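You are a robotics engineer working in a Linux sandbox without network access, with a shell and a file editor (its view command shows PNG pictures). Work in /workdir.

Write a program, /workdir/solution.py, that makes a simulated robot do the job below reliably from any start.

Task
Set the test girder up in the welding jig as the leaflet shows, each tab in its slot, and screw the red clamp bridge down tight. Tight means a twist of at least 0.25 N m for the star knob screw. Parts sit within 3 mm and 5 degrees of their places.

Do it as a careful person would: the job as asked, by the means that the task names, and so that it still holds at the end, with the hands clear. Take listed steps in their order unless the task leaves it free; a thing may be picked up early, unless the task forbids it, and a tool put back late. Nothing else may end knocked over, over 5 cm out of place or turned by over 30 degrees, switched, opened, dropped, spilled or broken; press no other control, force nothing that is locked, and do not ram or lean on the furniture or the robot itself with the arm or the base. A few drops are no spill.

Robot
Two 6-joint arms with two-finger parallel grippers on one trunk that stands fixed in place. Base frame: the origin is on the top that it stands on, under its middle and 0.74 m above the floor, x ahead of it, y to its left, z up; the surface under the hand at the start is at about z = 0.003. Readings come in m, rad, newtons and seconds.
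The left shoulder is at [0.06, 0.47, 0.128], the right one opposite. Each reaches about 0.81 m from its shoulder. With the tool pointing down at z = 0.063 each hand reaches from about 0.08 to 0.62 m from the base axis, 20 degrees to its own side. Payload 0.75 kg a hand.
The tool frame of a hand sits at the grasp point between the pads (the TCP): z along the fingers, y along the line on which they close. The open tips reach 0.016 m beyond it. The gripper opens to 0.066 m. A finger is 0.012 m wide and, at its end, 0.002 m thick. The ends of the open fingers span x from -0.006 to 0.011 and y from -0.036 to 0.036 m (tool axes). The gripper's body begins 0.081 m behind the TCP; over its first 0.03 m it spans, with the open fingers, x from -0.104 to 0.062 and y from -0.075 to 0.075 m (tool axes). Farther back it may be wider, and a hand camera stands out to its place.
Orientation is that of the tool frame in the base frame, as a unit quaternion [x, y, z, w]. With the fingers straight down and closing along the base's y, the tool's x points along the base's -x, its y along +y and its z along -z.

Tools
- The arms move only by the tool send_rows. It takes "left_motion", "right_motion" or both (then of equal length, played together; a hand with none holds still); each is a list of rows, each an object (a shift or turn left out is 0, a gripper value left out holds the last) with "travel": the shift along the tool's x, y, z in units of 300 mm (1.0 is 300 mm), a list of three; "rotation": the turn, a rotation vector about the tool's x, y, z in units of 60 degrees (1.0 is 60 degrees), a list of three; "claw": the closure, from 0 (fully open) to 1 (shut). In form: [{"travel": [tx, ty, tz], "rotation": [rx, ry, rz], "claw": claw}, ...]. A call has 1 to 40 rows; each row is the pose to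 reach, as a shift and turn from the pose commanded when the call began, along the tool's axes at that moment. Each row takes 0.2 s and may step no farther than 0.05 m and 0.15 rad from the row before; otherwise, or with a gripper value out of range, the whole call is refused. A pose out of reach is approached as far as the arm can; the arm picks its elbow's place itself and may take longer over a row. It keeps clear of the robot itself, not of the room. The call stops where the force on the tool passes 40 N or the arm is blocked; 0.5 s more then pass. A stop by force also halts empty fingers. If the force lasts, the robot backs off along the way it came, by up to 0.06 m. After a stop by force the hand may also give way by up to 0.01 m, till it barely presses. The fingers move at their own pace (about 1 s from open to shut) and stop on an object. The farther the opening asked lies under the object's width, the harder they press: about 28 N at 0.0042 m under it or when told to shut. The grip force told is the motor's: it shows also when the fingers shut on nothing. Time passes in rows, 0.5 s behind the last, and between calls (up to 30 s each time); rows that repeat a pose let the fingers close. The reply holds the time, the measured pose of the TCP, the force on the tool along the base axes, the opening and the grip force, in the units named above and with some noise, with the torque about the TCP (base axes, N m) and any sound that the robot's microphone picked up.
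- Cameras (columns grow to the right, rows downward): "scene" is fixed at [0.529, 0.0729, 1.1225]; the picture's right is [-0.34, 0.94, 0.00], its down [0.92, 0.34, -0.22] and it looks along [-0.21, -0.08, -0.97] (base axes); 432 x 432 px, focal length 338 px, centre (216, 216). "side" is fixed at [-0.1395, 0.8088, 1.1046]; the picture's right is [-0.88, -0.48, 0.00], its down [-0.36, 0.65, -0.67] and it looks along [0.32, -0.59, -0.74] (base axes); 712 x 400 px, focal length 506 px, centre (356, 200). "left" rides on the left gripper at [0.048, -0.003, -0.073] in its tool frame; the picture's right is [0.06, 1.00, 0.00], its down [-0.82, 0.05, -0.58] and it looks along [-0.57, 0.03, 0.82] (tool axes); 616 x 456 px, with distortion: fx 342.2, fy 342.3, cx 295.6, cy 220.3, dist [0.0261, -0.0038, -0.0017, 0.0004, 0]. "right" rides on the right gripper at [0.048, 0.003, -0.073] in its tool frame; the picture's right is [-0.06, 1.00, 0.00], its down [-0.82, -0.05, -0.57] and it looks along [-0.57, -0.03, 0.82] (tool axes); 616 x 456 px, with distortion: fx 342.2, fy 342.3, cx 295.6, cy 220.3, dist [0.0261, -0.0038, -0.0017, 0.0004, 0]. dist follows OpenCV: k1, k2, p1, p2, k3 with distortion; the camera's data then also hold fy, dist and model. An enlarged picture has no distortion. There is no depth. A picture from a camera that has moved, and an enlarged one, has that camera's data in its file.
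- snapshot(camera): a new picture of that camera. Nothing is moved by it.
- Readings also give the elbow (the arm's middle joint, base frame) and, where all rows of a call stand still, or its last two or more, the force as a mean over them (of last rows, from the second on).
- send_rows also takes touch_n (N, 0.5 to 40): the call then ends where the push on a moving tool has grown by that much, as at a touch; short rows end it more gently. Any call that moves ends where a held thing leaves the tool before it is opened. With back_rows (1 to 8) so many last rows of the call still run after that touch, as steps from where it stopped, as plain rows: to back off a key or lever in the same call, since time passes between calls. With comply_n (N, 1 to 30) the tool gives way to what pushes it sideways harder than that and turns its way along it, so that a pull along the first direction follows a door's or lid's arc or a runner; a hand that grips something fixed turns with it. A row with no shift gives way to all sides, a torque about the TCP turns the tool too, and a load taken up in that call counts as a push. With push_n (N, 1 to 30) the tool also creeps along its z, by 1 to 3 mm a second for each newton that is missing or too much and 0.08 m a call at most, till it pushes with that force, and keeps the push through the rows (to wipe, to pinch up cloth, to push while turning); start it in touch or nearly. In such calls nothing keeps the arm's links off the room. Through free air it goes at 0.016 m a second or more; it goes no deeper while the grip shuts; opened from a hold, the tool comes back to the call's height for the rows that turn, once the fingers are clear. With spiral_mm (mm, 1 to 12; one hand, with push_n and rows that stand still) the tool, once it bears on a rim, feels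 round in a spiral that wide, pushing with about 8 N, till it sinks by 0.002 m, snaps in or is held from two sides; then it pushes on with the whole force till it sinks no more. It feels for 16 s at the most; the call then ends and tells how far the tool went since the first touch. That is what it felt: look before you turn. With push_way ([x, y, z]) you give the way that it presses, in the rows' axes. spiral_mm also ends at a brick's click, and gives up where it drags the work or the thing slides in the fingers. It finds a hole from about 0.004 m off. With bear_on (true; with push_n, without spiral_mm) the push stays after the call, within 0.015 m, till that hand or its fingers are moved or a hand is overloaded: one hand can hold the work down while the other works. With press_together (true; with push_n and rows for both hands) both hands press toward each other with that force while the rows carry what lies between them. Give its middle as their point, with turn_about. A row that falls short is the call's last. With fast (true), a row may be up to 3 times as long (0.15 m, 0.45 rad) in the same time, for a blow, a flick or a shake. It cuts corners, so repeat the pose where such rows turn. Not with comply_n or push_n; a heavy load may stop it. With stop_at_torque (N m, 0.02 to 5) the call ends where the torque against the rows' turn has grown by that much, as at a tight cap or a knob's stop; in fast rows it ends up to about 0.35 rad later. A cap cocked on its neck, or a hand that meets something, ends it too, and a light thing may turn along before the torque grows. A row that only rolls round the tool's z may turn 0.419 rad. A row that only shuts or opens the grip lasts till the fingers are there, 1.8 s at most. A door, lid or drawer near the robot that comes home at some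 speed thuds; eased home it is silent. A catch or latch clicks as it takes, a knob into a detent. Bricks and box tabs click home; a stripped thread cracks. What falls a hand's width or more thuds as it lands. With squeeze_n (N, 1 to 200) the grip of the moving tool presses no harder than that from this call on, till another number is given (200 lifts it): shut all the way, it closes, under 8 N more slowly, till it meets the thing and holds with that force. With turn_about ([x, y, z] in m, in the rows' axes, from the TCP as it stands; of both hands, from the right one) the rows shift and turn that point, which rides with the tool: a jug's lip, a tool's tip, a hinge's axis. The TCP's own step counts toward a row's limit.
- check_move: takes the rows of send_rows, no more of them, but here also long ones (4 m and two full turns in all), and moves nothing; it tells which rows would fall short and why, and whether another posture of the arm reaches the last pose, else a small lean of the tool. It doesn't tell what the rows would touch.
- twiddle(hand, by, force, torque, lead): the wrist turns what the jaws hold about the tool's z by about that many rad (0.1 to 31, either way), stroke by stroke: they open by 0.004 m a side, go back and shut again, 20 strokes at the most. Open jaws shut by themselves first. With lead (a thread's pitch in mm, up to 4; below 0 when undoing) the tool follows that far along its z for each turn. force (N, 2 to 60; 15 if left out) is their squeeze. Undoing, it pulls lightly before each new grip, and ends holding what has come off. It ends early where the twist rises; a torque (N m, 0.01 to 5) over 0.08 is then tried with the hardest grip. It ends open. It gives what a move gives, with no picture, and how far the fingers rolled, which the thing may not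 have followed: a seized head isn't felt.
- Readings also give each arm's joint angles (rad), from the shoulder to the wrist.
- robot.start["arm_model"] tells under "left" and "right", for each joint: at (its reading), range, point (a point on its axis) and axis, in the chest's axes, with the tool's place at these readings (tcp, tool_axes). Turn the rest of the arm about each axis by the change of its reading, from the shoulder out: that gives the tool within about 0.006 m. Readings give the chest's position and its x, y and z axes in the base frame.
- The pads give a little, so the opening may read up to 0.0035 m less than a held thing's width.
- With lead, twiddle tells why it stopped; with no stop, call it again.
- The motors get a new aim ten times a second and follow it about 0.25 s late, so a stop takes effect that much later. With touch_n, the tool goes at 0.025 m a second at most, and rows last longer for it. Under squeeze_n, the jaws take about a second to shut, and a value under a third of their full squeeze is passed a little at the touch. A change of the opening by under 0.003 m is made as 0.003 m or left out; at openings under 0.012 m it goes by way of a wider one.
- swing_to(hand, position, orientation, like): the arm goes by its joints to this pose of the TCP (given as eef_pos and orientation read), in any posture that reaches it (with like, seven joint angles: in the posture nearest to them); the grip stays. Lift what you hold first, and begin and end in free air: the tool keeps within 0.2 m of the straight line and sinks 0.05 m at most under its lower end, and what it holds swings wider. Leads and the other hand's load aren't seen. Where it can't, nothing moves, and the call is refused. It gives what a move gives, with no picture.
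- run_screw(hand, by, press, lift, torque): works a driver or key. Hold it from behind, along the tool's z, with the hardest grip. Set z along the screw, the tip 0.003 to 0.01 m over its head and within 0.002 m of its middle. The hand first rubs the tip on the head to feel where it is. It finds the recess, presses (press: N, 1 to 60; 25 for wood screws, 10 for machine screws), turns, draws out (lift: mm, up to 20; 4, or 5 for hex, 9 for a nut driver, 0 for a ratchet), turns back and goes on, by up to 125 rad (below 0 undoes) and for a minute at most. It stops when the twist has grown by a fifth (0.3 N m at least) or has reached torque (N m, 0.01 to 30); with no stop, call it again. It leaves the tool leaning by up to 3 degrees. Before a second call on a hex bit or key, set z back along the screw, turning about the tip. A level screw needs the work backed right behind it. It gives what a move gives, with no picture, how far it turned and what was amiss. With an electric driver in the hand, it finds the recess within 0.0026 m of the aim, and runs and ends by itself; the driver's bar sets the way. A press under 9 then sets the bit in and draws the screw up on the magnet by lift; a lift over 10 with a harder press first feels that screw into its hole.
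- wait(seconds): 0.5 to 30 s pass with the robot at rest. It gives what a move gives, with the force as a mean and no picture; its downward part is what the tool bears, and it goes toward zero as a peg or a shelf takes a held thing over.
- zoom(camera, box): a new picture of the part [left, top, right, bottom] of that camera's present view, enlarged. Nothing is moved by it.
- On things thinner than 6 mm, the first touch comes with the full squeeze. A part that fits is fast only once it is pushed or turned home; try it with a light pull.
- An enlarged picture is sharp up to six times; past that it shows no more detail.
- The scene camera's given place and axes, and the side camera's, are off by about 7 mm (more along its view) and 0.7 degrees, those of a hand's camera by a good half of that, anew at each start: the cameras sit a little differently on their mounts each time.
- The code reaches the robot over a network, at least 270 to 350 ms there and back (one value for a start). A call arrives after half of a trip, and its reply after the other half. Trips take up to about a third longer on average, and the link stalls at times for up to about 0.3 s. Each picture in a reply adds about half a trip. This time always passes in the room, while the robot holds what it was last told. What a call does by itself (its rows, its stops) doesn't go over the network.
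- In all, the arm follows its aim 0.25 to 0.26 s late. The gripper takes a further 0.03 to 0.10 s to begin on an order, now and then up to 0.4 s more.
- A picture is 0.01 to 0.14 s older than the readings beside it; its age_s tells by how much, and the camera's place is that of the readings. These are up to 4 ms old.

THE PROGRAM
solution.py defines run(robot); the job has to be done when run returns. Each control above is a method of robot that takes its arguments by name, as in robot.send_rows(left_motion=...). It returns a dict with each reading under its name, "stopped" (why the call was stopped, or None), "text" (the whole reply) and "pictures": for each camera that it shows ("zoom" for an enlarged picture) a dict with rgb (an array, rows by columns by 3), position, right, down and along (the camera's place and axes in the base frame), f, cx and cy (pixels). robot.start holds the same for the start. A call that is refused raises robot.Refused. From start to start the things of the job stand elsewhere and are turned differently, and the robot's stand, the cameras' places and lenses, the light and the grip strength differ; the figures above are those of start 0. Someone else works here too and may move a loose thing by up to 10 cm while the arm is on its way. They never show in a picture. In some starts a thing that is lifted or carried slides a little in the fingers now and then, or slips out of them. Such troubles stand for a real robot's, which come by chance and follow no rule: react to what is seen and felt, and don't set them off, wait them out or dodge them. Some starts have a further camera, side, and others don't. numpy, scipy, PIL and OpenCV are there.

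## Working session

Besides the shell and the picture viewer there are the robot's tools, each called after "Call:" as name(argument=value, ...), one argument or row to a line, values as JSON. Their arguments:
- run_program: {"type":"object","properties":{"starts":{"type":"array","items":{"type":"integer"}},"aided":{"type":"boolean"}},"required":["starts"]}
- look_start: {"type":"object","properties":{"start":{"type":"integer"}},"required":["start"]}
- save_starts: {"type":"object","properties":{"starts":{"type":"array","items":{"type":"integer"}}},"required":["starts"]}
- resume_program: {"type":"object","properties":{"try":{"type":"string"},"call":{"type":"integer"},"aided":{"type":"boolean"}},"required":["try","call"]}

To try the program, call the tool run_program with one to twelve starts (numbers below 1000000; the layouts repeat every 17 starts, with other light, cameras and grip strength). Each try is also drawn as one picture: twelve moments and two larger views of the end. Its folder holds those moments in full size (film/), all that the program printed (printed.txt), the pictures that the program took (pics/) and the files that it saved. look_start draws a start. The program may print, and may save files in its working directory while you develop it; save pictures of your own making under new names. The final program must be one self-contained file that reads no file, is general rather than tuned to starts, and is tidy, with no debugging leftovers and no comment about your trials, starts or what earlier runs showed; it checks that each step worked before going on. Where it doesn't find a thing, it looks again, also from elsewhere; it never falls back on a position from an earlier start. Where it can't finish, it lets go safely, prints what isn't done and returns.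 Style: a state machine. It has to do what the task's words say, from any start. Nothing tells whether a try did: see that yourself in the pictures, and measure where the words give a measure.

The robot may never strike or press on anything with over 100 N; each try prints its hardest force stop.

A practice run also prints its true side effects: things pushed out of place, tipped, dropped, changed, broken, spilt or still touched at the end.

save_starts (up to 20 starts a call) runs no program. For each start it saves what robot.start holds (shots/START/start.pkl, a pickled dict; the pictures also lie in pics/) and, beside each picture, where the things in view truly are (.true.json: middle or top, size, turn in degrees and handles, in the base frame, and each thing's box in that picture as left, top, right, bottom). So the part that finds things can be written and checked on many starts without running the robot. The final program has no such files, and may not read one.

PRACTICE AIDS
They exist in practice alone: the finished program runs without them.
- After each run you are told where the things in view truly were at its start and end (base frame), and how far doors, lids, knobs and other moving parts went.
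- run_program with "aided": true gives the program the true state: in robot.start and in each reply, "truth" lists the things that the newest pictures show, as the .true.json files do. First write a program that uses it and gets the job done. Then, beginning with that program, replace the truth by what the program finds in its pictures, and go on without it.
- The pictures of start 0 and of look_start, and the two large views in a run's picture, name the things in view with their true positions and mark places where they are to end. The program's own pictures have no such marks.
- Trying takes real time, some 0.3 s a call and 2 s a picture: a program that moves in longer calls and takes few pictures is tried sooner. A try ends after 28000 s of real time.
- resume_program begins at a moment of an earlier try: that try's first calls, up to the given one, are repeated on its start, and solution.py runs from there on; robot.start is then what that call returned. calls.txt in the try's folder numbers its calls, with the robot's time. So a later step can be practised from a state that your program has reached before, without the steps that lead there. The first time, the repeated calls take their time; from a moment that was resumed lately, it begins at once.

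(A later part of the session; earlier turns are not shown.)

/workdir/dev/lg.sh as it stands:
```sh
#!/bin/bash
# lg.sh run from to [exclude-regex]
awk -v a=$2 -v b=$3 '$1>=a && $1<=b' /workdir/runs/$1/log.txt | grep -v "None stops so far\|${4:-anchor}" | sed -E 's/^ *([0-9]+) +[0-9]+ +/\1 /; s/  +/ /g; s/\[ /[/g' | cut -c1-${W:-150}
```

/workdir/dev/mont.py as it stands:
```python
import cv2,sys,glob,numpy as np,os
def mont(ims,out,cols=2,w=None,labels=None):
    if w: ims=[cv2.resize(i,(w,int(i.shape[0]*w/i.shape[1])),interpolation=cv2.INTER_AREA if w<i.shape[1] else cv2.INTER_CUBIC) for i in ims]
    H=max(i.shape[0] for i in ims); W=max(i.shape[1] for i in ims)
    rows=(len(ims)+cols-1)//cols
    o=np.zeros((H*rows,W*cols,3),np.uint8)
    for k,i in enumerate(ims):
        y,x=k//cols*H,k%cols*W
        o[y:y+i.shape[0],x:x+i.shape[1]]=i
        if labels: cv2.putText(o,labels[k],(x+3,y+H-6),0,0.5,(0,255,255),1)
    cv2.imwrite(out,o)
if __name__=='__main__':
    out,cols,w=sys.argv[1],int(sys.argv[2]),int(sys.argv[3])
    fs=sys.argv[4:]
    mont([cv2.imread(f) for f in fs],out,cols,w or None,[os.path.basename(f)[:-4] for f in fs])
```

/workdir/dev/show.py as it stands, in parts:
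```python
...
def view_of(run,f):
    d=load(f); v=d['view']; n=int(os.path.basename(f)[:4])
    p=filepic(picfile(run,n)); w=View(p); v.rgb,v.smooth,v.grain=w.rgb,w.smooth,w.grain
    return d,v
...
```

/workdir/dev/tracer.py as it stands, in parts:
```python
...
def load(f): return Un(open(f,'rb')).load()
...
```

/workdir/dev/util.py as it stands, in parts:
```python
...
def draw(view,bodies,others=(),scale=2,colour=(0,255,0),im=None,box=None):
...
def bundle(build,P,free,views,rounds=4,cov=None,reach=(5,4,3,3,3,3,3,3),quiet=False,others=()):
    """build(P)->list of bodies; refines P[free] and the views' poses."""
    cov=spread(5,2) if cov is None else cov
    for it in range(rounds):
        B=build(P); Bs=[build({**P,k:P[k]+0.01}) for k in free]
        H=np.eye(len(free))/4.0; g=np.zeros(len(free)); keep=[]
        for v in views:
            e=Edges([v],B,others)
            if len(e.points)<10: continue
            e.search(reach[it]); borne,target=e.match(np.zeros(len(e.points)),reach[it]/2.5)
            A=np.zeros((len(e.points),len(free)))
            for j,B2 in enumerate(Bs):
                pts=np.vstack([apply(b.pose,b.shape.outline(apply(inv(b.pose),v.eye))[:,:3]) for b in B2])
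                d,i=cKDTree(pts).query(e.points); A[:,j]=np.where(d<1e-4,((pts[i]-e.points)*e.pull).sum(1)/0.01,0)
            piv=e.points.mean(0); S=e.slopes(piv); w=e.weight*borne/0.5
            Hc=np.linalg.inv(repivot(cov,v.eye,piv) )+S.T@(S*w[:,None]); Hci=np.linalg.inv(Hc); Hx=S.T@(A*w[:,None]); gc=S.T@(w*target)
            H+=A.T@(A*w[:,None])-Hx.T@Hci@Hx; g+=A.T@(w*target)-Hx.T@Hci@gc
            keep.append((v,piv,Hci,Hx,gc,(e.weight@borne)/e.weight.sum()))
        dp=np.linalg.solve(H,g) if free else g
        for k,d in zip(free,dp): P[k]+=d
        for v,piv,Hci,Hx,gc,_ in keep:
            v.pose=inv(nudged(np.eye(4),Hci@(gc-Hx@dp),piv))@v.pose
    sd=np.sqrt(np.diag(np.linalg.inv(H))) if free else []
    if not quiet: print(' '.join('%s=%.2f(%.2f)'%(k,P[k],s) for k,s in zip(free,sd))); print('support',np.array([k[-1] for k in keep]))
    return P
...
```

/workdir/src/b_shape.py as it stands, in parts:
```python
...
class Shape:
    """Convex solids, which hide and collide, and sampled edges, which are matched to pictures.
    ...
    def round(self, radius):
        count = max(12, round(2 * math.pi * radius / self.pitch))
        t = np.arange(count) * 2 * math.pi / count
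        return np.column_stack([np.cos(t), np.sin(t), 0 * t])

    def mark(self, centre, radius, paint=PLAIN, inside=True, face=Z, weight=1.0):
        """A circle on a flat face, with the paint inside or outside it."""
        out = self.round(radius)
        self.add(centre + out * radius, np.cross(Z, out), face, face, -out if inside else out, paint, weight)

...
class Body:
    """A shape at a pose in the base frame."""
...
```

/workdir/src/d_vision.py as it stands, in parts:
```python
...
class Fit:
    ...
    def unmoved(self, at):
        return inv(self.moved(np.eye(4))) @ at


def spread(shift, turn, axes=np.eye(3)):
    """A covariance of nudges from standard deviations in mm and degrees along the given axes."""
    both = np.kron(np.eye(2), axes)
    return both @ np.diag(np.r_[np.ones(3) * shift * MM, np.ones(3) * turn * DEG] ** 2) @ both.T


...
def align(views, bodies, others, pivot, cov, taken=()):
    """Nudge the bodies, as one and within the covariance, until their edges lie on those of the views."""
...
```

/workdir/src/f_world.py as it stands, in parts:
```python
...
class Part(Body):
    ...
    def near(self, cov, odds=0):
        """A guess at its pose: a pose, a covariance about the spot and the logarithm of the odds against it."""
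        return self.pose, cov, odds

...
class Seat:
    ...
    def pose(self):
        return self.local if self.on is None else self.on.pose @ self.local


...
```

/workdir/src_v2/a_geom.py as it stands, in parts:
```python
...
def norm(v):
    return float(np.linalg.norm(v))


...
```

Call:
run_program(
  starts=[53,56,58,64],
  aided=true,
)

```text
start 53: the program ran to its end; ended at 976 s after 423 calls; force stops 1, the hardest at 40 N; side effects: none; picture: runs/017_start53/film.png
truly, at the start (base frame, m): dark bottom flange middle [0.226, 0.385, 0.023], turned -90.0 degrees; bright top flange middle [0.318, 0.384, 0.023], turned -93.0 degrees; long web plate middle [0.385, 0.385, 0.04], turned -90.0 degrees; narrow stiffener middle [0.452, 0.497, 0.037], turned -90.0 degrees; narrow stiffener middle [0.452, 0.452, 0.037], turned -90.0 degrees; narrow stiffener middle [0.452, 0.407, 0.037], turned -90.0 degrees; narrow stiffener middle [0.452, 0.362, 0.037], turned -90.0 degrees; girder end plate middle [0.452, 0.317, 0.037], turned -90.0 degrees; girder end plate middle [0.452, 0.272, 0.037], turned -90.0 degrees; yellow stop disc middle [0.434, 0.054, 0.017], turned 115.0 degrees; yellow stop disc middle [0.057, -0.154, 0.017], turned -110.0 degrees; yellow stop disc middle [0.538, -0.239, 0.017], turned -77.0 degrees; yellow stop disc middle [0.095, -0.043, 0.017], turned -69.0 degrees; yellow stop disc middle [0.451, -0.038, 0.017], turned -2.0 degrees; yellow stop disc middle [0.316, -0.439, 0.017], turned -130.0 degrees; brass earth stud middle [0.452, -0.199, 0.058], turned -90.0 degrees
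truly, at the end (base frame, m): dark bottom flange middle [0.278, 0.05, 0.033], turned -90.0 degrees; bright top flange middle [0.318, 0.384, 0.023], turned -93.0 degrees; long web plate middle [0.385, 0.385, 0.04], turned -90.0 degrees; narrow stiffener middle [0.452, 0.497, 0.037], turned -90.0 degrees; narrow stiffener middle [0.452, 0.452, 0.037], turned -90.0 degrees; narrow stiffener middle [0.452, 0.407, 0.037], turned -90.0 degrees; narrow stiffener middle [0.452, 0.362, 0.037], turned -90.0 degrees; girder end plate middle [0.452, 0.317, 0.037], turned -90.0 degrees; girder end plate middle [0.452, 0.272, 0.037], turned -90.0 degrees; yellow stop disc middle [0.328, 0.125, 0.027], turned 114.0 degrees; yellow stop disc middle [0.278, 0.175, 0.027], turned 157.0 degrees; yellow stop disc middle [0.228, -0.025, 0.027], turned -63.0 degrees; yellow stop disc middle [0.228, 0.125, 0.027], turned -83.0 degrees; yellow stop disc middle [0.278, -0.075, 0.027], turned 40.0 degrees; yellow stop disc middle [0.328, -0.025, 0.027], turned -87.0 degrees; brass earth stud middle [0.328, -0.075, 0.042], turned -61.0 degrees
Trouble: the web is no longer where it was
Trouble: the web is no longer where it was
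calls 423 real 1163 s cpu 103 s seated 8

start 56: the program ran to its end; ended at 1030 s after 471 calls; force stops 1, the hardest at 40 N; side effects: none; picture: runs/017_start56/film.png
truly, at the start (base frame, m): dark bottom flange middle [0.226, 0.385, 0.023], turned -90.0 degrees; bright top flange middle [0.32, 0.385, 0.023], turned -90.0 degrees; long web plate middle [0.385, 0.385, 0.04], turned -90.0 degrees; narrow stiffener middle [0.452, 0.497, 0.037], turned -90.0 degrees; narrow stiffener middle [0.452, 0.452, 0.037], turned -90.0 degrees; narrow stiffener middle [0.452, 0.407, 0.037], turned -90.0 degrees; narrow stiffener middle [0.452, 0.362, 0.037], turned -90.0 degrees; girder end plate middle [0.452, 0.317, 0.037], turned -90.0 degrees; girder end plate middle [0.452, 0.272, 0.037], turned -90.0 degrees; yellow stop disc middle [0.641, -0.192, 0.017], turned 68.0 degrees; yellow stop disc middle [0.471, 0.069, 0.017], turned 2.0 degrees; yellow stop disc middle [0.464, -0.097, 0.017], turned 97.0 degrees; yellow stop disc middle [0.34, -0.465, 0.017], turned -14.0 degrees; yellow stop disc middle [0.113, -0.267, 0.017], turned -76.0 degrees; yellow stop disc middle [0.234, -0.342, 0.017], turned -66.0 degrees; brass earth stud middle [0.452, -0.199, 0.058], turned -90.0 degrees
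truly, at the end (base frame, m): dark bottom flange middle [0.278, 0.049, 0.033], turned -90.0 degrees; bright top flange middle [0.32, 0.385, 0.023], turned -90.0 degrees; long web plate middle [0.385, 0.385, 0.04], turned -90.0 degrees; narrow stiffener middle [0.452, 0.497, 0.037], turned -90.0 degrees; narrow stiffener middle [0.452, 0.452, 0.037], turned -90.0 degrees; narrow stiffener middle [0.452, 0.407, 0.037], turned -90.0 degrees; narrow stiffener middle [0.452, 0.362, 0.037], turned -90.0 degrees; girder end plate middle [0.452, 0.317, 0.037], turned -90.0 degrees; girder end plate middle [0.452, 0.272, 0.037], turned -90.0 degrees; yellow stop disc middle [0.228, 0.125, 0.027], turned 154.0 degrees; yellow stop disc middle [0.328, 0.125, 0.027], turned -13.0 degrees; yellow stop disc middle [0.228, -0.025, 0.027], turned 157.0 degrees; yellow stop disc middle [0.328, -0.025, 0.027], turned 45.0 degrees; yellow stop disc middle [0.278, 0.175, 0.027], turned 11.0 degrees; yellow stop disc middle [0.278, -0.075, 0.027], turned -36.0 degrees; brass earth stud middle [0.328, -0.075, 0.042], turned -60.0 degrees
Trouble: a pose is out of the right arm's reach
Trouble: the right arm stopped: stopped in row 4 (right hand): the force on the tool passed its limit at 40 N (the readings are from after the stop); the commanded pose is now the measured one
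Trouble: the fingers do not get down to the brass stud
Trouble: the web is no longer where it was
Trouble: the fingers did not close on the web
calls 471 real 1281 s cpu 107 s seated 8

start 58: the program ran to its end; ended at 1730 s after 801 calls; force stops 0; side effects: gd screw0 is still touched; picture: runs/017_start58/film.png
truly, at the start (base frame, m): dark bottom flange middle [0.226, 0.385, 0.023], turned -90.0 degrees; bright top flange middle [0.316, 0.385, 0.023], turned -90.0 degrees; long web plate middle [0.385, 0.385, 0.04], turned -90.0 degrees; narrow stiffener middle [0.452, 0.497, 0.037], turned -90.0 degrees; narrow stiffener middle [0.452, 0.452, 0.037], turned -90.0 degrees; narrow stiffener middle [0.452, 0.407, 0.037], turned -90.0 degrees; narrow stiffener middle [0.452, 0.362, 0.037], turned -90.0 degrees; girder end plate middle [0.452, 0.317, 0.037], turned -90.0 degrees; girder end plate middle [0.452, 0.272, 0.037], turned -90.0 degrees; yellow stop disc middle [0.092, -0.21, 0.017], turned 105.0 degrees; yellow stop disc middle [0.628, -0.272, 0.017], turned 99.0 degrees; yellow stop disc middle [0.39, -0.083, 0.017], turned -135.0 degrees; yellow stop disc middle [0.558, -0.293, 0.017], turned 29.0 degrees; yellow stop disc middle [0.419, -0.007, 0.017], turned 177.0 degrees; yellow stop disc middle [0.224, -0.467, 0.017], turned -23.0 degrees; brass earth stud middle [0.452, -0.199, 0.058], turned -90.0 degrees
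truly, at the end (base frame, m): dark bottom flange middle [0.278, 0.049, 0.033], turned -90.0 degrees; bright top flange middle [0.278, 0.049, 0.099], turned -90.0 degrees; long web plate middle [0.278, 0.049, 0.066], turned -90.0 degrees; narrow stiffener middle [0.293, 0.077, 0.063], turned -90.0 degrees; narrow stiffener middle [0.293, 0.021, 0.063], turned -90.0 degrees; girder end plate middle [0.277, -0.047, 0.063], turned -90.0 degrees; girder end plate middle [0.278, 0.145, 0.063], turned -90.0 degrees; yellow stop disc middle [0.278, 0.175, 0.027], turned 31.0 degrees; yellow stop disc middle [0.228, 0.125, 0.027], turned -157.0 degrees; yellow stop disc middle [0.328, -0.025, 0.027], turned -106.0 degrees; yellow stop disc middle [0.278, -0.075, 0.027], turned 73.0 degrees; yellow stop disc middle [0.328, 0.125, 0.027], turned 176.0 degrees; yellow stop disc middle [0.228, -0.025, 0.027], turned -23.0 degrees; brass earth stud middle [0.328, -0.075, 0.042], turned -62.0 degrees; red clamp bridge middle [0.278, 0.051, 0.073], turned 90.0 degrees; star knob screw middle [0.452, -0.277, 0.135], turned -26.0 degrees
Trouble: the star knob screw is no longer where it was
Trouble: the star knob screw is not where it should be in the fingers
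Trouble: the star knob screw is not where it should be in the fingers
Trouble: the star knob screw is not where it should be in the fingers
Trouble: the star knob screw is not where it should be in the fingers
calls 801 real 2164 s cpu 129 s seated 17

start 64: the program ran to its end; ended at 1101 s after 515 calls; force stops 0; side effects: none; picture: runs/017_start64/film.png
truly, at the start (base frame, m): dark bottom flange middle [0.225, 0.384, 0.023], turned -87.0 degrees; bright top flange middle [0.316, 0.385, 0.023], turned -90.0 degrees; long web plate middle [0.385, 0.385, 0.04], turned -90.0 degrees; narrow stiffener middle [0.452, 0.497, 0.037], turned -90.0 degrees; narrow stiffener middle [0.452, 0.452, 0.037], turned -90.0 degrees; narrow stiffener middle [0.452, 0.407, 0.037], turned -90.0 degrees; narrow stiffener middle [0.452, 0.362, 0.037], turned -90.0 degrees; girder end plate middle [0.452, 0.317, 0.037], turned -90.0 degrees; girder end plate middle [0.452, 0.272, 0.037], turned -90.0 degrees; yellow stop disc middle [0.405, 0.076, 0.017], turned -131.0 degrees; yellow stop disc middle [0.589, -0.281, 0.017], turned -79.0 degrees; yellow stop disc middle [0.427, -0.13, 0.017], turned -58.0 degrees; yellow stop disc middle [0.124, -0.133, 0.017], turned -158.0 degrees; yellow stop disc middle [0.135, -0.242, 0.017], turned -160.0 degrees; yellow stop disc middle [0.263, -0.48, 0.017], turned -151.0 degrees; brass earth stud middle [0.452, -0.199, 0.058], turned -90.0 degrees
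truly, at the end (base frame, m): dark bottom flange middle [0.278, 0.05, 0.033], turned -90.0 degrees; bright top flange middle [0.316, 0.385, 0.023], turned -90.0 degrees; long web plate middle [0.385, 0.385, 0.04], turned -90.0 degrees; narrow stiffener middle [0.452, 0.497, 0.037], turned -90.0 degrees; narrow stiffener middle [0.452, 0.452, 0.037], turned -90.0 degrees; narrow stiffener middle [0.452, 0.407, 0.037], turned -90.0 degrees; narrow stiffener middle [0.452, 0.362, 0.037], turned -90.0 degrees; girder end plate middle [0.452, 0.317, 0.037], turned -90.0 degrees; girder end plate middle [0.452, 0.272, 0.037], turned -90.0 degrees; yellow stop disc middle [0.328, 0.125, 0.027], turned -129.0 degrees; yellow stop disc middle [0.228, -0.025, 0.027], turned 11.0 degrees; yellow stop disc middle [0.328, -0.025, 0.027], turned -58.0 degrees; yellow stop disc middle [0.278, 0.175, 0.027], turned -6.0 degrees; yellow stop disc middle [0.228, 0.125, 0.027], turned -140.0 degrees; yellow stop disc middle [0.278, -0.075, 0.027], turned -86.0 degrees; brass earth stud middle [0.328, -0.075, 0.042], turned -60.0 degrees
Trouble: the right arm stopped: stopped in row 5 (right hand): the held thing left the tool; the commanded pose is now the measured one
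Trouble: the right arm stopped: stopped in row 5 (right hand): the held thing left the tool; the commanded pose is now the measured one
Trouble: a pose is out of the right arm's reach
Trouble: the left arm stopped: stopped in row 15 (left hand): the held thing left the tool; the commanded pose is now the measured one
Trouble: the web is no longer where it was
calls 515 real 1312 s cpu 107 s seated 8
```

```bash
cd /workdir; n=$(grep "VERIFY bottom" runs/017_start53/log.txt | awk '{print $1}' | tail -1); W=200 dev/lg.sh 017_start53 $n $((n+22)) 'xxx'
```

```text
397 anchor right jig OK s0.77 a394 st0.2 [-0. 0. 0.1] [-0. -0. -0.]°
397 track l+r bottom flange True g1 m426/444 s0.81 a362 st2.1 [-0.6 0.8 -0.2] [0.2 0. 0.1]° at [287.2 43.5 32.9] ERR [-0.5 -0.1 -0.1] tilt 0/0
397 VERIFY bottom flange seated [-0.5 -0.1 0. ] [0. 0. 0.2]°
397 == choose 
397 == inspect left web [397. 378. 42.] -> jig [0. 0. 6.] lean 0/0 cost 0.3
398 follow left 2 miss [1.3 -3. 7.3] [-0.8 -1.1 -0.7]° at [396. 412. 197.] w65.7 F [1. -1. 5.]
399 anchor left rack OK s0.58 a114 st3.4 [0.8 -0.2 -1.7] [0.2 -0.1 0. ]°
399 track l top flange True g0 m84 s0.91 a76 st3.4 [0.7 -0. -2.3] [-1.2 -1.1 -0.1]° at [331.1 377.5 19.6] ERR [1.2 0.2 -3.4] tilt 0/1
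399 track l end plate True g0 m26 s0.75 a30 st2.1 [-0. 2.3 -0.9] [-1. -0.7 0.2]° at [463. 267.3 40.9] ERR [-0.1 2.8 1.2] tilt 0/1
399 track l end plate True g0 m19 s0.63 a28 st1.7 [-0.3 1.9 -0.8] [-0.6 0.2 -0.5]° at [463.5 311.7 41.1] ERR [0.1 2.2 1.4] tilt 0/0
399 track l stiffener True g0 m11 s0.65 a17 st1.1 [-0.3 1.7 -0.3] [-0.2 0.2 -1.1]° at [463.9 356.2 41.3] ERR [0.1 1.8 1.6] tilt 0/0
399 track l stiffener True g0 m9 s0.64 a16 st0.8 [-0.5 1.3 -0.2] [-0.1 0.3 -1.1]° at [464. 400.7 41.5] ERR [-0. 1.3 1.8] tilt 0/0
399 track l stiffener True g0 m1 s0.48 a12 st0.5 [-0.4 0.3 -0.1] [-0.5 0.1 -0.3]° at [464.4 445. 41.7] ERR [0.1 0.6 2. ] tilt 0/0
399 track l stiffener None g0 m-inf s0.00 a0 st0.0 at [465.1 489.4 41.9] ERR [0.5 0. 2.2] tilt 0/0
399 track l web False g0 m-7/-13 s0.32 a33 st1.2 at [397.3 377.9 41.9] ERR [0.4 0.1 1.9] tilt 0/0
399 find web 1.4s
399 find web 7.7s
399 cpu 10 s
399 == choose 
399 == search 
400 follow left 1 miss [-3.8 -3.4 -1.8] [-0.8 -0.9 0. ]° at [209. 727. 251.] w65.7 F [2. 2. -6.]
401 follow right 1 miss [-3.2 -3.9 -7.2] [0.9 -0.5 -0.3]° at [206. -740. 244.] w66.0 F [6. -10. 6.]
410 anchor scene jig OK s0.82 a419 st1.6 [8.1 -6.2 6.4] [0.3 0.3 0. ]°
410 find web 8.9s 0.50[300. -766. 36.] t1
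410 cpu 10 s
410 == choose 
410 == inspect right web [300. -766. 36.] -> jig [0. 0. 6.] lean 10/10 cost 0.6
411 follow right 1 miss [1.7 3.3 -10.4] [1.8 0.7 0.7]° at [266. -769. 171.] w66.0 F [-7. 8. -4.]
412 anchor right block FAIL s0.00 a0 st0.0 [0. 0. 0.] [0. 0. 0.]°
412 track r web False g0 m-67/-68 s0.02 a2 st0.4 at [299.6 -765.8 36. ] ERR [-81.9 -1144.9 -4. ] tilt 0/2
412 find web 1.6s 0.52[294. -729. 64.] t9
412 track r web True g0 m32 s0.50 a59 st0.2 [-0.2 0.1 -0.5] [0. 1. 0.2]° at [294.2 -728.9 63.6] ERR [-87.8 -1108. 23.6] tilt 0/10
412 == grasp right web [294. -729. 64.] -> jig [0. 0. 6.] lean 10/10 cost 0.6
413 follow right 1 miss [2.2 2.4 1.2] [0.2 0.1 0.4]° at [296. -738. 138.] w66.0 F [2. -3. 4.]
414 claw right 23.0 -> 22.8 moved [0.5 0.2 -1. ] [0. -0.1 -0. ]°
415 anchor right block FAIL s0.00 a0 st0.0 [0. 0. 0.] [0. 0. 0.]°
415 track r web False g0 m-39 s0.17 a17 st2.7 at [294.2 -728.9 63.6] ERR [-87.8 -1108. 23.6] tilt 0/10
415 !! TROUBLE the web is no longer where it was
415 == recover 
416 == choose 
416 == inspect right web [294. -729. 64.] -> jig [0. 0. 6.] lean 10/10 cost 0.6
417 follow right 1 miss [-2.5 -4.3 3.8] [-0.8 -0.7 -0.7]° at [257. -740. 213.] w22.8 F [0. -0. -6.]
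418 claw right 66.0 -> 65.3 moved [0.3 0.3 1.4] [-0.2 0. 0.1]°
419 anchor right block FAIL s0.00 a0 st0.0 [0. 0. 0.] [0. 0. 0.]°
419 track r web False g0 m-60/-73 s0.03 a3 st0.9 at [294.2 -728.9 63.6] ERR [-87.8 -1108. 23.6] tilt 0/10
419 find web 1.5s 0.66[296. -696. 51.] t10
419 track r web True g0 m46 s0.62 a59 st0.7 [-2.7 -0. 0. ] [-0. 2.9 0.4]° at [295.1 -695.9 50.4] ERR [-87.3 -1075. 10.4] tilt 0/13
419 == grasp right web [295. -696. 50.] -> jig [0. 0. 6.] lean 4/10 cost 0.5
```

```bash
cd /workdir; python dev/show.py 017_start53 2 760 399:track_web:full 399:anchor:full 399:track_web:raw:full 412:track_web:full; for s in 53 56 58 64; do grep -m1 -A12 "inspect .* bottom flange" runs/017_start$s/log.txt | grep "track\|anchor" | sed -E 's/ +/ /g' | cut -c1-170; done
```

```text
 362 1001 anchor left rack OK s0.69 a134 st3.6 [ 0.3 -0.4 -1.6] [ 0.3 -0.1 -0.1]°
 362 1002 track l top flange True g0 m147 s0.87 a131 st4.3 [ 2.6 -1. -2.8] [ 0.7 0.9 -2.4]° at [330.4 377.5 21.8] ERR [ 0.6 0.1 -1.2] tilt 0/1
 362 1002 track l bottom flange True g1 m153/165 s0.84 a143 st1.6 [-0. 0.1 -4.8] [-0.4 0.6 -0.1]° at [238.4 379.3 19.5] ERR [ 0.5 0.4 -3.5] tilt 0/0
 365 1006 anchor left rack OK s0.42 a57 st2.3 [ 1. -0.5 0.1] [-0.2 -0.1 0.1]°
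 365 1006 track l bottom flange True g0 m186 s0.81 a164 st2.4 [ 0.5 -1.5 3.2] [-0.2 -0.1 0.2]° at [238.9 377.8 22.7] ERR [ 1. -1.1 -0.3] tilt 0/1
 389 1062 anchor left rack OK s0.66 a125 st3.1 [ 1.2 0.1 -0.1] [ 0.1 0.4 -0. ]°
 389 1062 track l top flange True g0 m101 s0.74 a101 st3.2 [ 3. 1.6 -1.8] [0.7 1.1 0.5]° at [325.2 402.1 24.8] ERR [-1.1 2. 1.8] tilt 0/2
 389 1062 track l bottom flange True g1 m127/142 s0.80 a130 st2.0 [-0.5 -0.3 -6. ] [-0.3 -0.2 0.1]° at [232.2 400.7 21.7] ERR [-0.1 0.4 -1.3] tilt 0/1
 392 1066 anchor left rack OK s0.68 a98 st2.9 [ 0.7 0.8 -0.2] [-0. 0.4 -0.1]°
 392 1066 track l bottom flange True g0 m187 s0.80 a164 st0.4 [-0.2 0.5 0.7] [ 0.2 -0.1 0. ]° at [232. 401.2 22.4] ERR [-0.3 0.9 -0.6] tilt 0/1
 321 849 anchor left rack OK s0.67 a132 st2.6 [ 0.6 -0.6 0. ] [ 0.1 0.1 -0.3]°
 321 849 track l top flange True g0 m122 s0.80 a117 st4.3 [-0.5 -0.4 -2.9] [0.9 1. 0.3]° at [308.1 393.9 24.4] ERR [-0.7 0.1 1.4] tilt 0/2
 321 849 track l bottom flange True g1 m146/164 s0.81 a147 st1.8 [-0.4 -0.3 -5.3] [-0.1 0.4 -0.1]° at [218.6 395. 22.5] ERR [-0.1 0.5 -0.5] tilt 0/1
 324 853 anchor left rack OK s0.72 a94 st2.0 [0.2 0.9 0.2] [ 0. 0.1 -0.2]°
 324 853 track l bottom flange True g0 m184 s0.80 a162 st0.8 [0. 0.9 0.8] [ 0.1 -0.6 0.2]° at [218.7 396. 23.3] ERR [-0.1 1.4 0.3] tilt 0/0
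 428 1095 anchor left rack OK s0.65 a127 st3.5 [-0.1 -1.3 -0.8] [ 0.4 -0. -0. ]°
 428 1095 track l top flange True g0 m111 s0.75 a112 st4.5 [-0.3 0.3 -3.1] [0.4 1. 0.2]° at [319. 374.2 22.4] ERR [-0.5 0.4 -0.6] tilt 0/1
 428 1095 track l bottom flange True g1 m131/146 s0.81 a133 st2.2 [-1.6 -0.8 -5.9] [-0.9 0.4 2.4]° at [228.2 372.8 19.5] ERR [-0.3 0.3 -3.5] tilt 0/0
 431 1099 anchor left rack OK s0.39 a50 st2.2 [ 0.2 -0.9 0.6] [-0.1 -0.1 0.1]°
 431 1099 track l bottom flange True g0 m179 s0.80 a160 st2.4 [ 0.4 -1.3 3.6] [ 0. -0.4 0.3]° at [228.5 371.4 23.1] ERR [ 0. -1. 0.1] tilt 0/0
```

View /tmp/s.png

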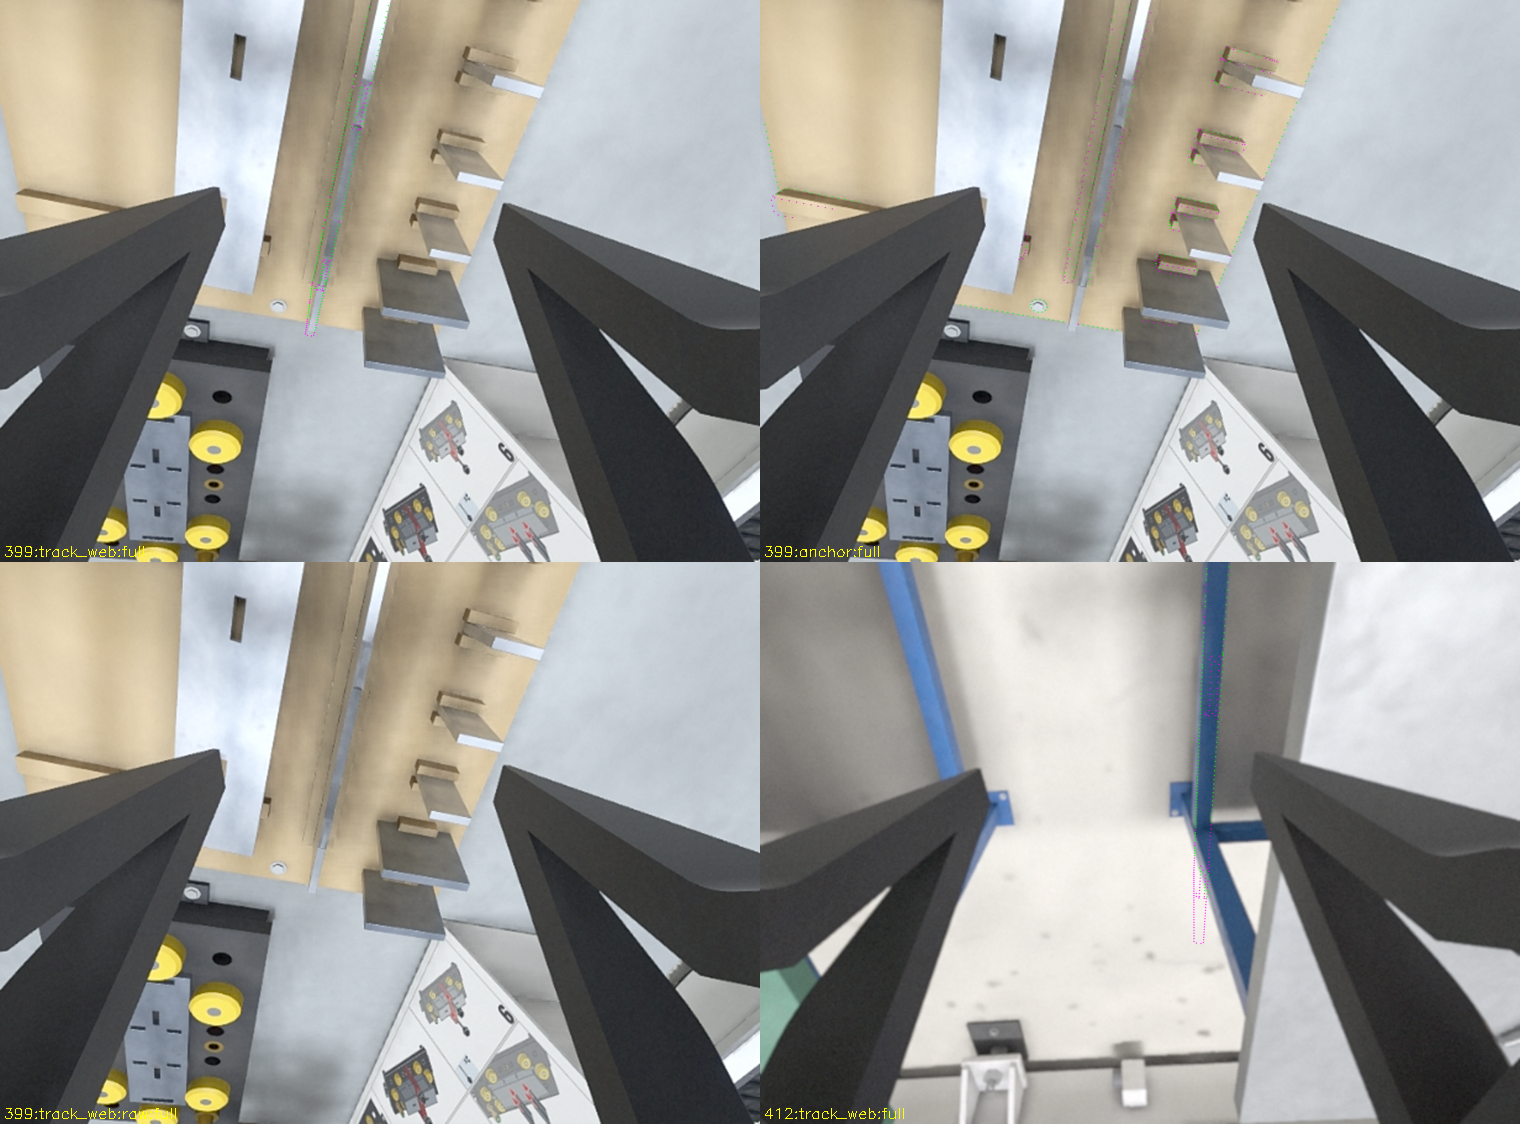

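```bash
cd /workdir/dev; cat > rackfit.py <<'E'
from show import *
from util import bundle
import util
P=dict(bx0=-36.5,bx1=265.5,by=135.7,bt=4.5,sx0=-31,sx1=120,sy0=64.5,sy1=76,wg=3,wt=8.8,wl=91.6,wh=14.2,hx0=212.3,hx1=239.7,hg=3,ht=8.7,hh=20,mx0=-23.5,mx1=135.3,my=123.3,mr=6.2,mz=5.5,ox=226.0,oy=385.0)
def rack(P):
    g=type('g',(),P); s=Shape(PLAIN,4)
    s.box((g.bx0,g.bx1),(-g.by,g.by),(0,g.bt),WOOD,1.5)
    for side in(-1,1):
        s.box((g.sx0,g.sx1),sorted((side*g.sy0,side*g.sy1)),(g.bt,20),weight=1)
        s.box(sorted((159+side*g.wg,159+side*g.wt)),(-g.wl,g.wl),(g.bt,g.wh),weight=1)
        for y in range(-113,113,45):
            w=0.5*(y<-50); s.box((g.hx0,g.hx1),sorted((y+.5+side*(g.hg+w),y+.5+side*(g.ht+w))),(g.bt,g.hh),weight=1)
        for x in(g.mx0,g.mx1): s.mark((x,side*g.my,g.mz),g.mr,WOOD,False,weight=2)
    s.planes=np.vstack(s.solids); s.samples=np.vstack(s.samples); s.starts=np.cumsum([0]+[len(x) for x in s.solids[:-1]]); s.hull=np.vstack(s.corners)
    s.middle=(s.hull.min(0)+s.hull.max(0))/2; s.half=np.ptp(s.hull,axis=0)/2; s.radius=np.linalg.norm(s.hull-s.middle,axis=1).max()
    return s
J=Body(JIG,at(278,50,30))
def scene(run):
    out=[]
    for f in sorted(glob.glob(f'/workdir/runs/{run}/fit/*_anchor.pkl')):
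        d=load(f)
        if d['bodies'][0].name!='rack': continue
        d,v=view_of(run,f); v.rgb=v.rgb.astype(np.uint8)
        jig=[o for o in d['others'] if o.name=='jig'][0]; T=J.pose@inv(jig.pose)
        v.pose=T@v.pose
        for b in v.blind: b.pose=T@b.pose
        v.parts=[]
        for o in d['others']:
            if hasattr(o,'kind'):
                p=T@o.pose; near=[(k,at(226,385.5)@pl) for k,pl in RACK_PLACES if k is o.kind and norm((at(226,385.5)@pl)[:3,3]-p[:3,3])<0.012]
                if near: v.parts.append(Body(o.shape,near[0][1],o.name))
                elif o.seat: v.parts.append(Body(o.shape,p,o.name))
                elif p[1,3]>0.2: v.blind.append(Body(o.shape,p))
        out.append(v)
    return out
if __name__=='__main__':
    V=scene('017_start58')+scene('017_start56')[:4]; print(len(V))
    ims=[]
    for v in V:
        B=[J]+v.parts; R=Body(rack(P),at(226,385.5))
        for sc in(3,1):
            f=align([v],B,[R],v.eye,spread(sc,0.3*sc)); v.pose=f.unmoved(v.pose)
        v.sup=f.support; v.cov=f.cov
    print([round(v.sup,2) for v in V])
    pickle.dump([v.pose for v in V],open('/tmp/rackposes.pkl','wb'))
    for v in [V[i] for i in(0,3,6,10)]:
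        v.rgb=v.rgb.astype(np.float32); ims.append(draw(v,[R,J]+v.parts,[],2))
    mont(ims,'/tmp/s.png',2,None,list('abcd'))
E
python rackfit.py; python - <<'E'
import cv2; im=cv2.imread('/tmp/s.png'); print(im.shape); cv2.imwrite('/tmp/s.png',cv2.resize(im,None,fx=0.75,fy=0.75,interpolation=cv2.INTER_AREA))
E
```

```text
32
[0.79, 0.79, 0.85, 0.73, 0.72, 0.74, 0.71, 0.63, 0.74, 0.71, 0.67, 0.72, 0.71, 0.67, 0.73, 0.69, 0.74, 0.74, 0.8, 0.69, 0.67, 0.56, 0.68, 0.66, 0.61, 0.79, 0.79, 0.84, 0.67, 0.74, 0.68, 0.57]
(1824, 2464, 3)
```

View /tmp/s.png

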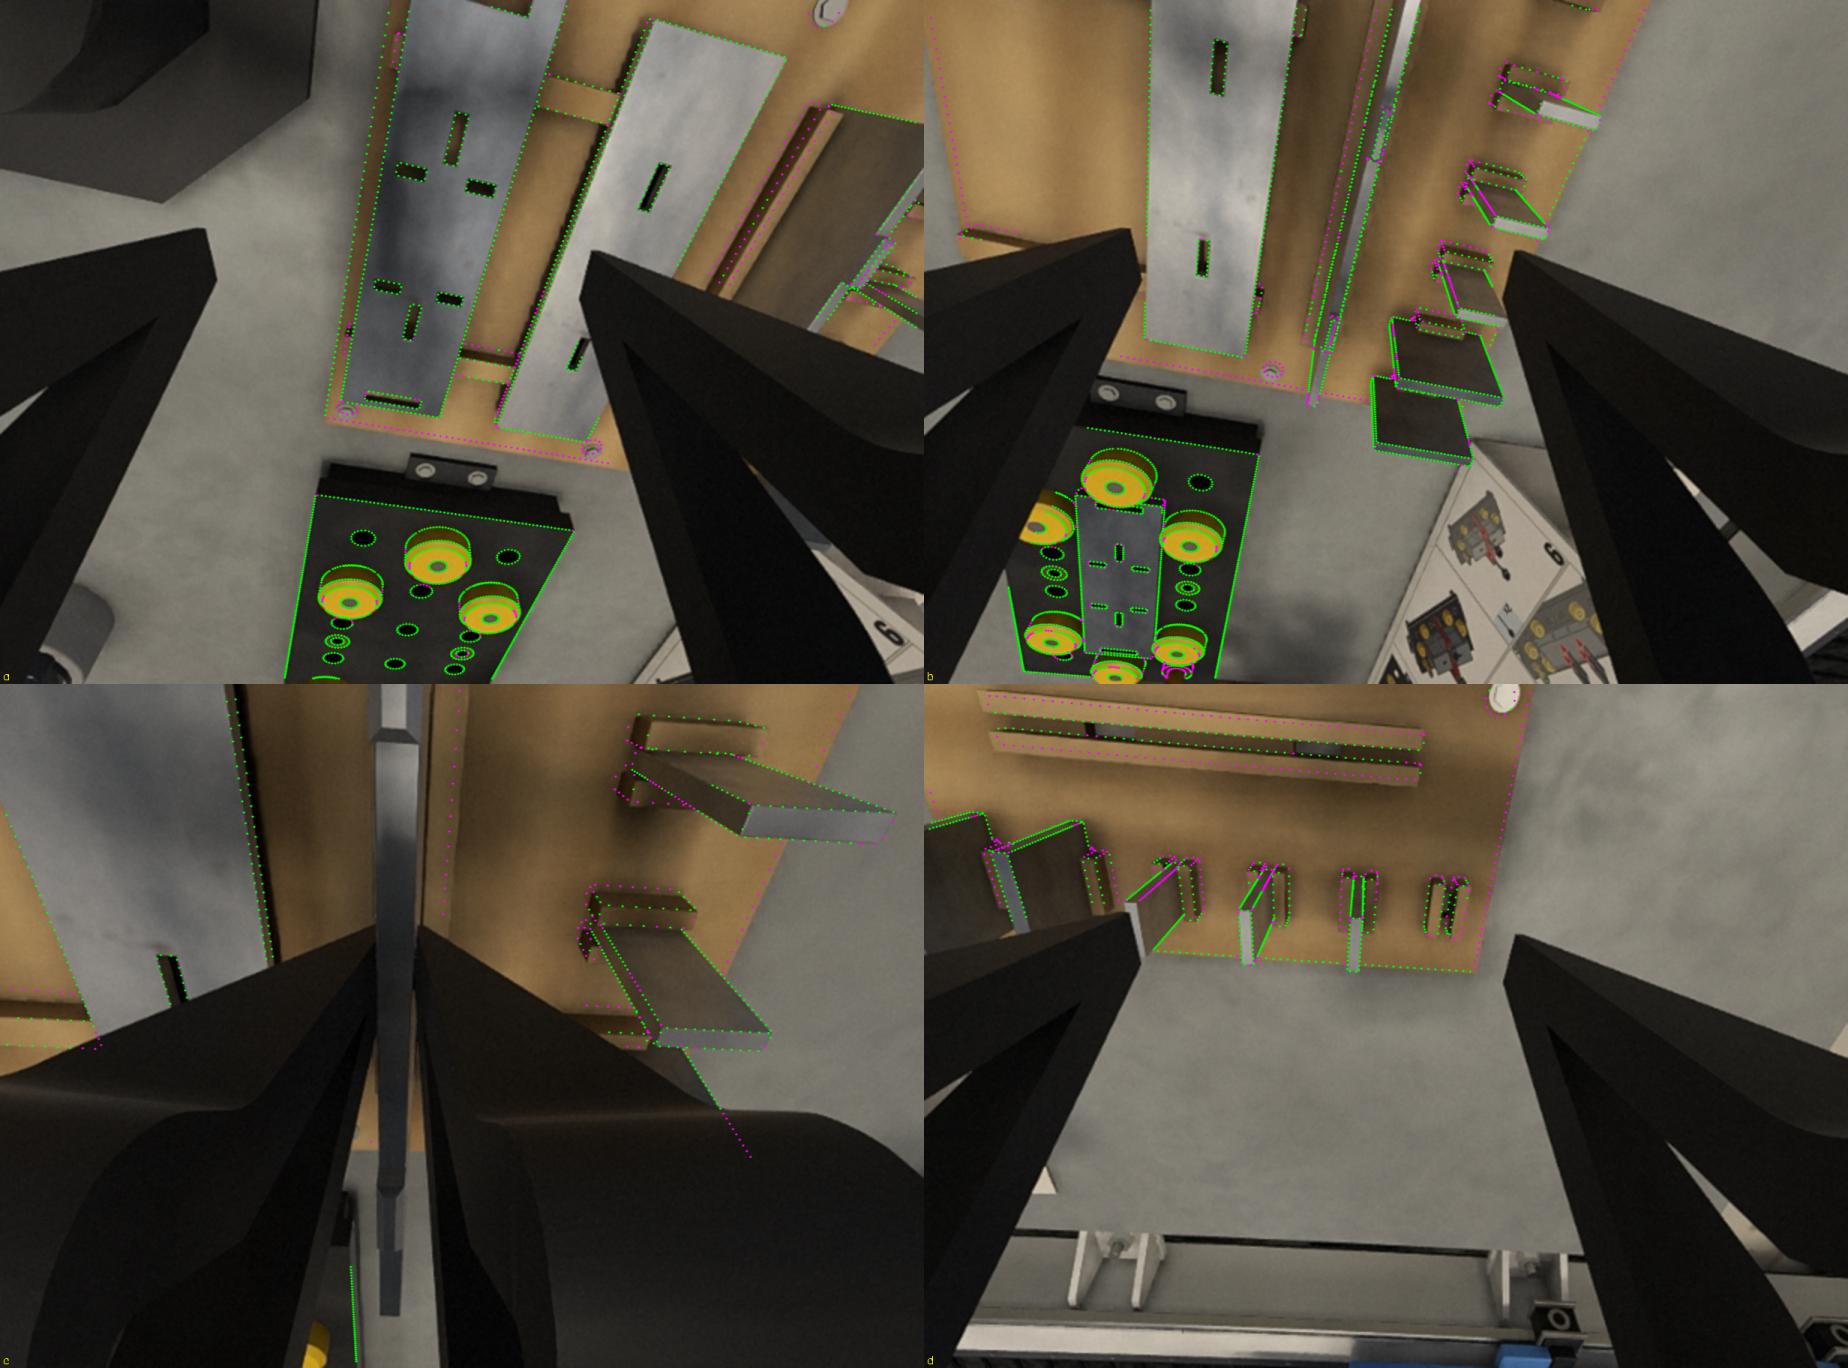

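```bash
cd /workdir/dev; sed -i 's/e=Edges(\[v\],B,others)/e=Edges([v],B+getattr(v,"parts",[]),others)/' util.py; cat > rackfit2.py <<'E'
from rackfit import *
V=scene('017_start58')+scene('017_start56')[:4]
for v,p in zip(V,pickle.load(open('/tmp/rackposes.pkl','rb'))):
    for b in v.blind[:2]: b.pose=p@inv(v.pose)@b.pose
    v.pose=p; v.parts+=[J]
V=[v for v in V if len(v.parts)>9][:24]
build=lambda P:[Body(rack(P),at(226,385.5))]
free=[k for k in P if k not in('ox','oy')]
P.update(bx0=-37,bx1=265,by=137,mz=5)
bundle(build,P,free,V,rounds=6,cov=spread(1,0.3),reach=(7,6,5,4,3,3))
pickle.dump(P,open('/tmp/rackP.pkl','wb'))
ims=[]
for v in [V[i] for i in(0,3,6,10)]:
    v.rgb=v.rgb.astype(np.float32); ims.append(draw(v,build(P)+v.parts,[],2))
mont(ims,'/tmp/s.png',2,None,list('abcd'))
im=cv2.imread('/tmp/s.png'); cv2.imwrite('/tmp/s.png',cv2.resize(im,None,fx=0.7,fy=0.7,interpolation=cv2.INTER_AREA))
E
time python rackfit2.py
```

```text
bx0=-36.11(0.05) bx1=263.72(0.03) by=135.10(0.03) bt=10.14(0.04) sx0=-31.96(0.25) sx1=121.45(0.09) sy0=64.28(0.06) sy1=75.85(0.07) wg=2.97(0.02) wt=11.04(0.02) wl=90.93(0.12) wh=14.63(0.13) hx0=211.90(0.03) hx1=239.66(0.04) hg=3.26(0.02) ht=9.03(0.02) hh=21.96(0.04) mx0=-24.09(0.21) mx1=133.58(0.06) my=123.15(0.07) mr=6.02(0.03) mz=10.98(0.12)
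support [0.74 0.77 0.84 0.68 0.7  0.67 0.68 0.66 0.66 0.65 0.67 0.64 0.64 0.69 0.66 0.64 0.69 0.65 0.68 0.67 0.65 0.62 0.64 0.62]
real	0m8.496s
user	0m8.361s
sys	0m0.128s
```

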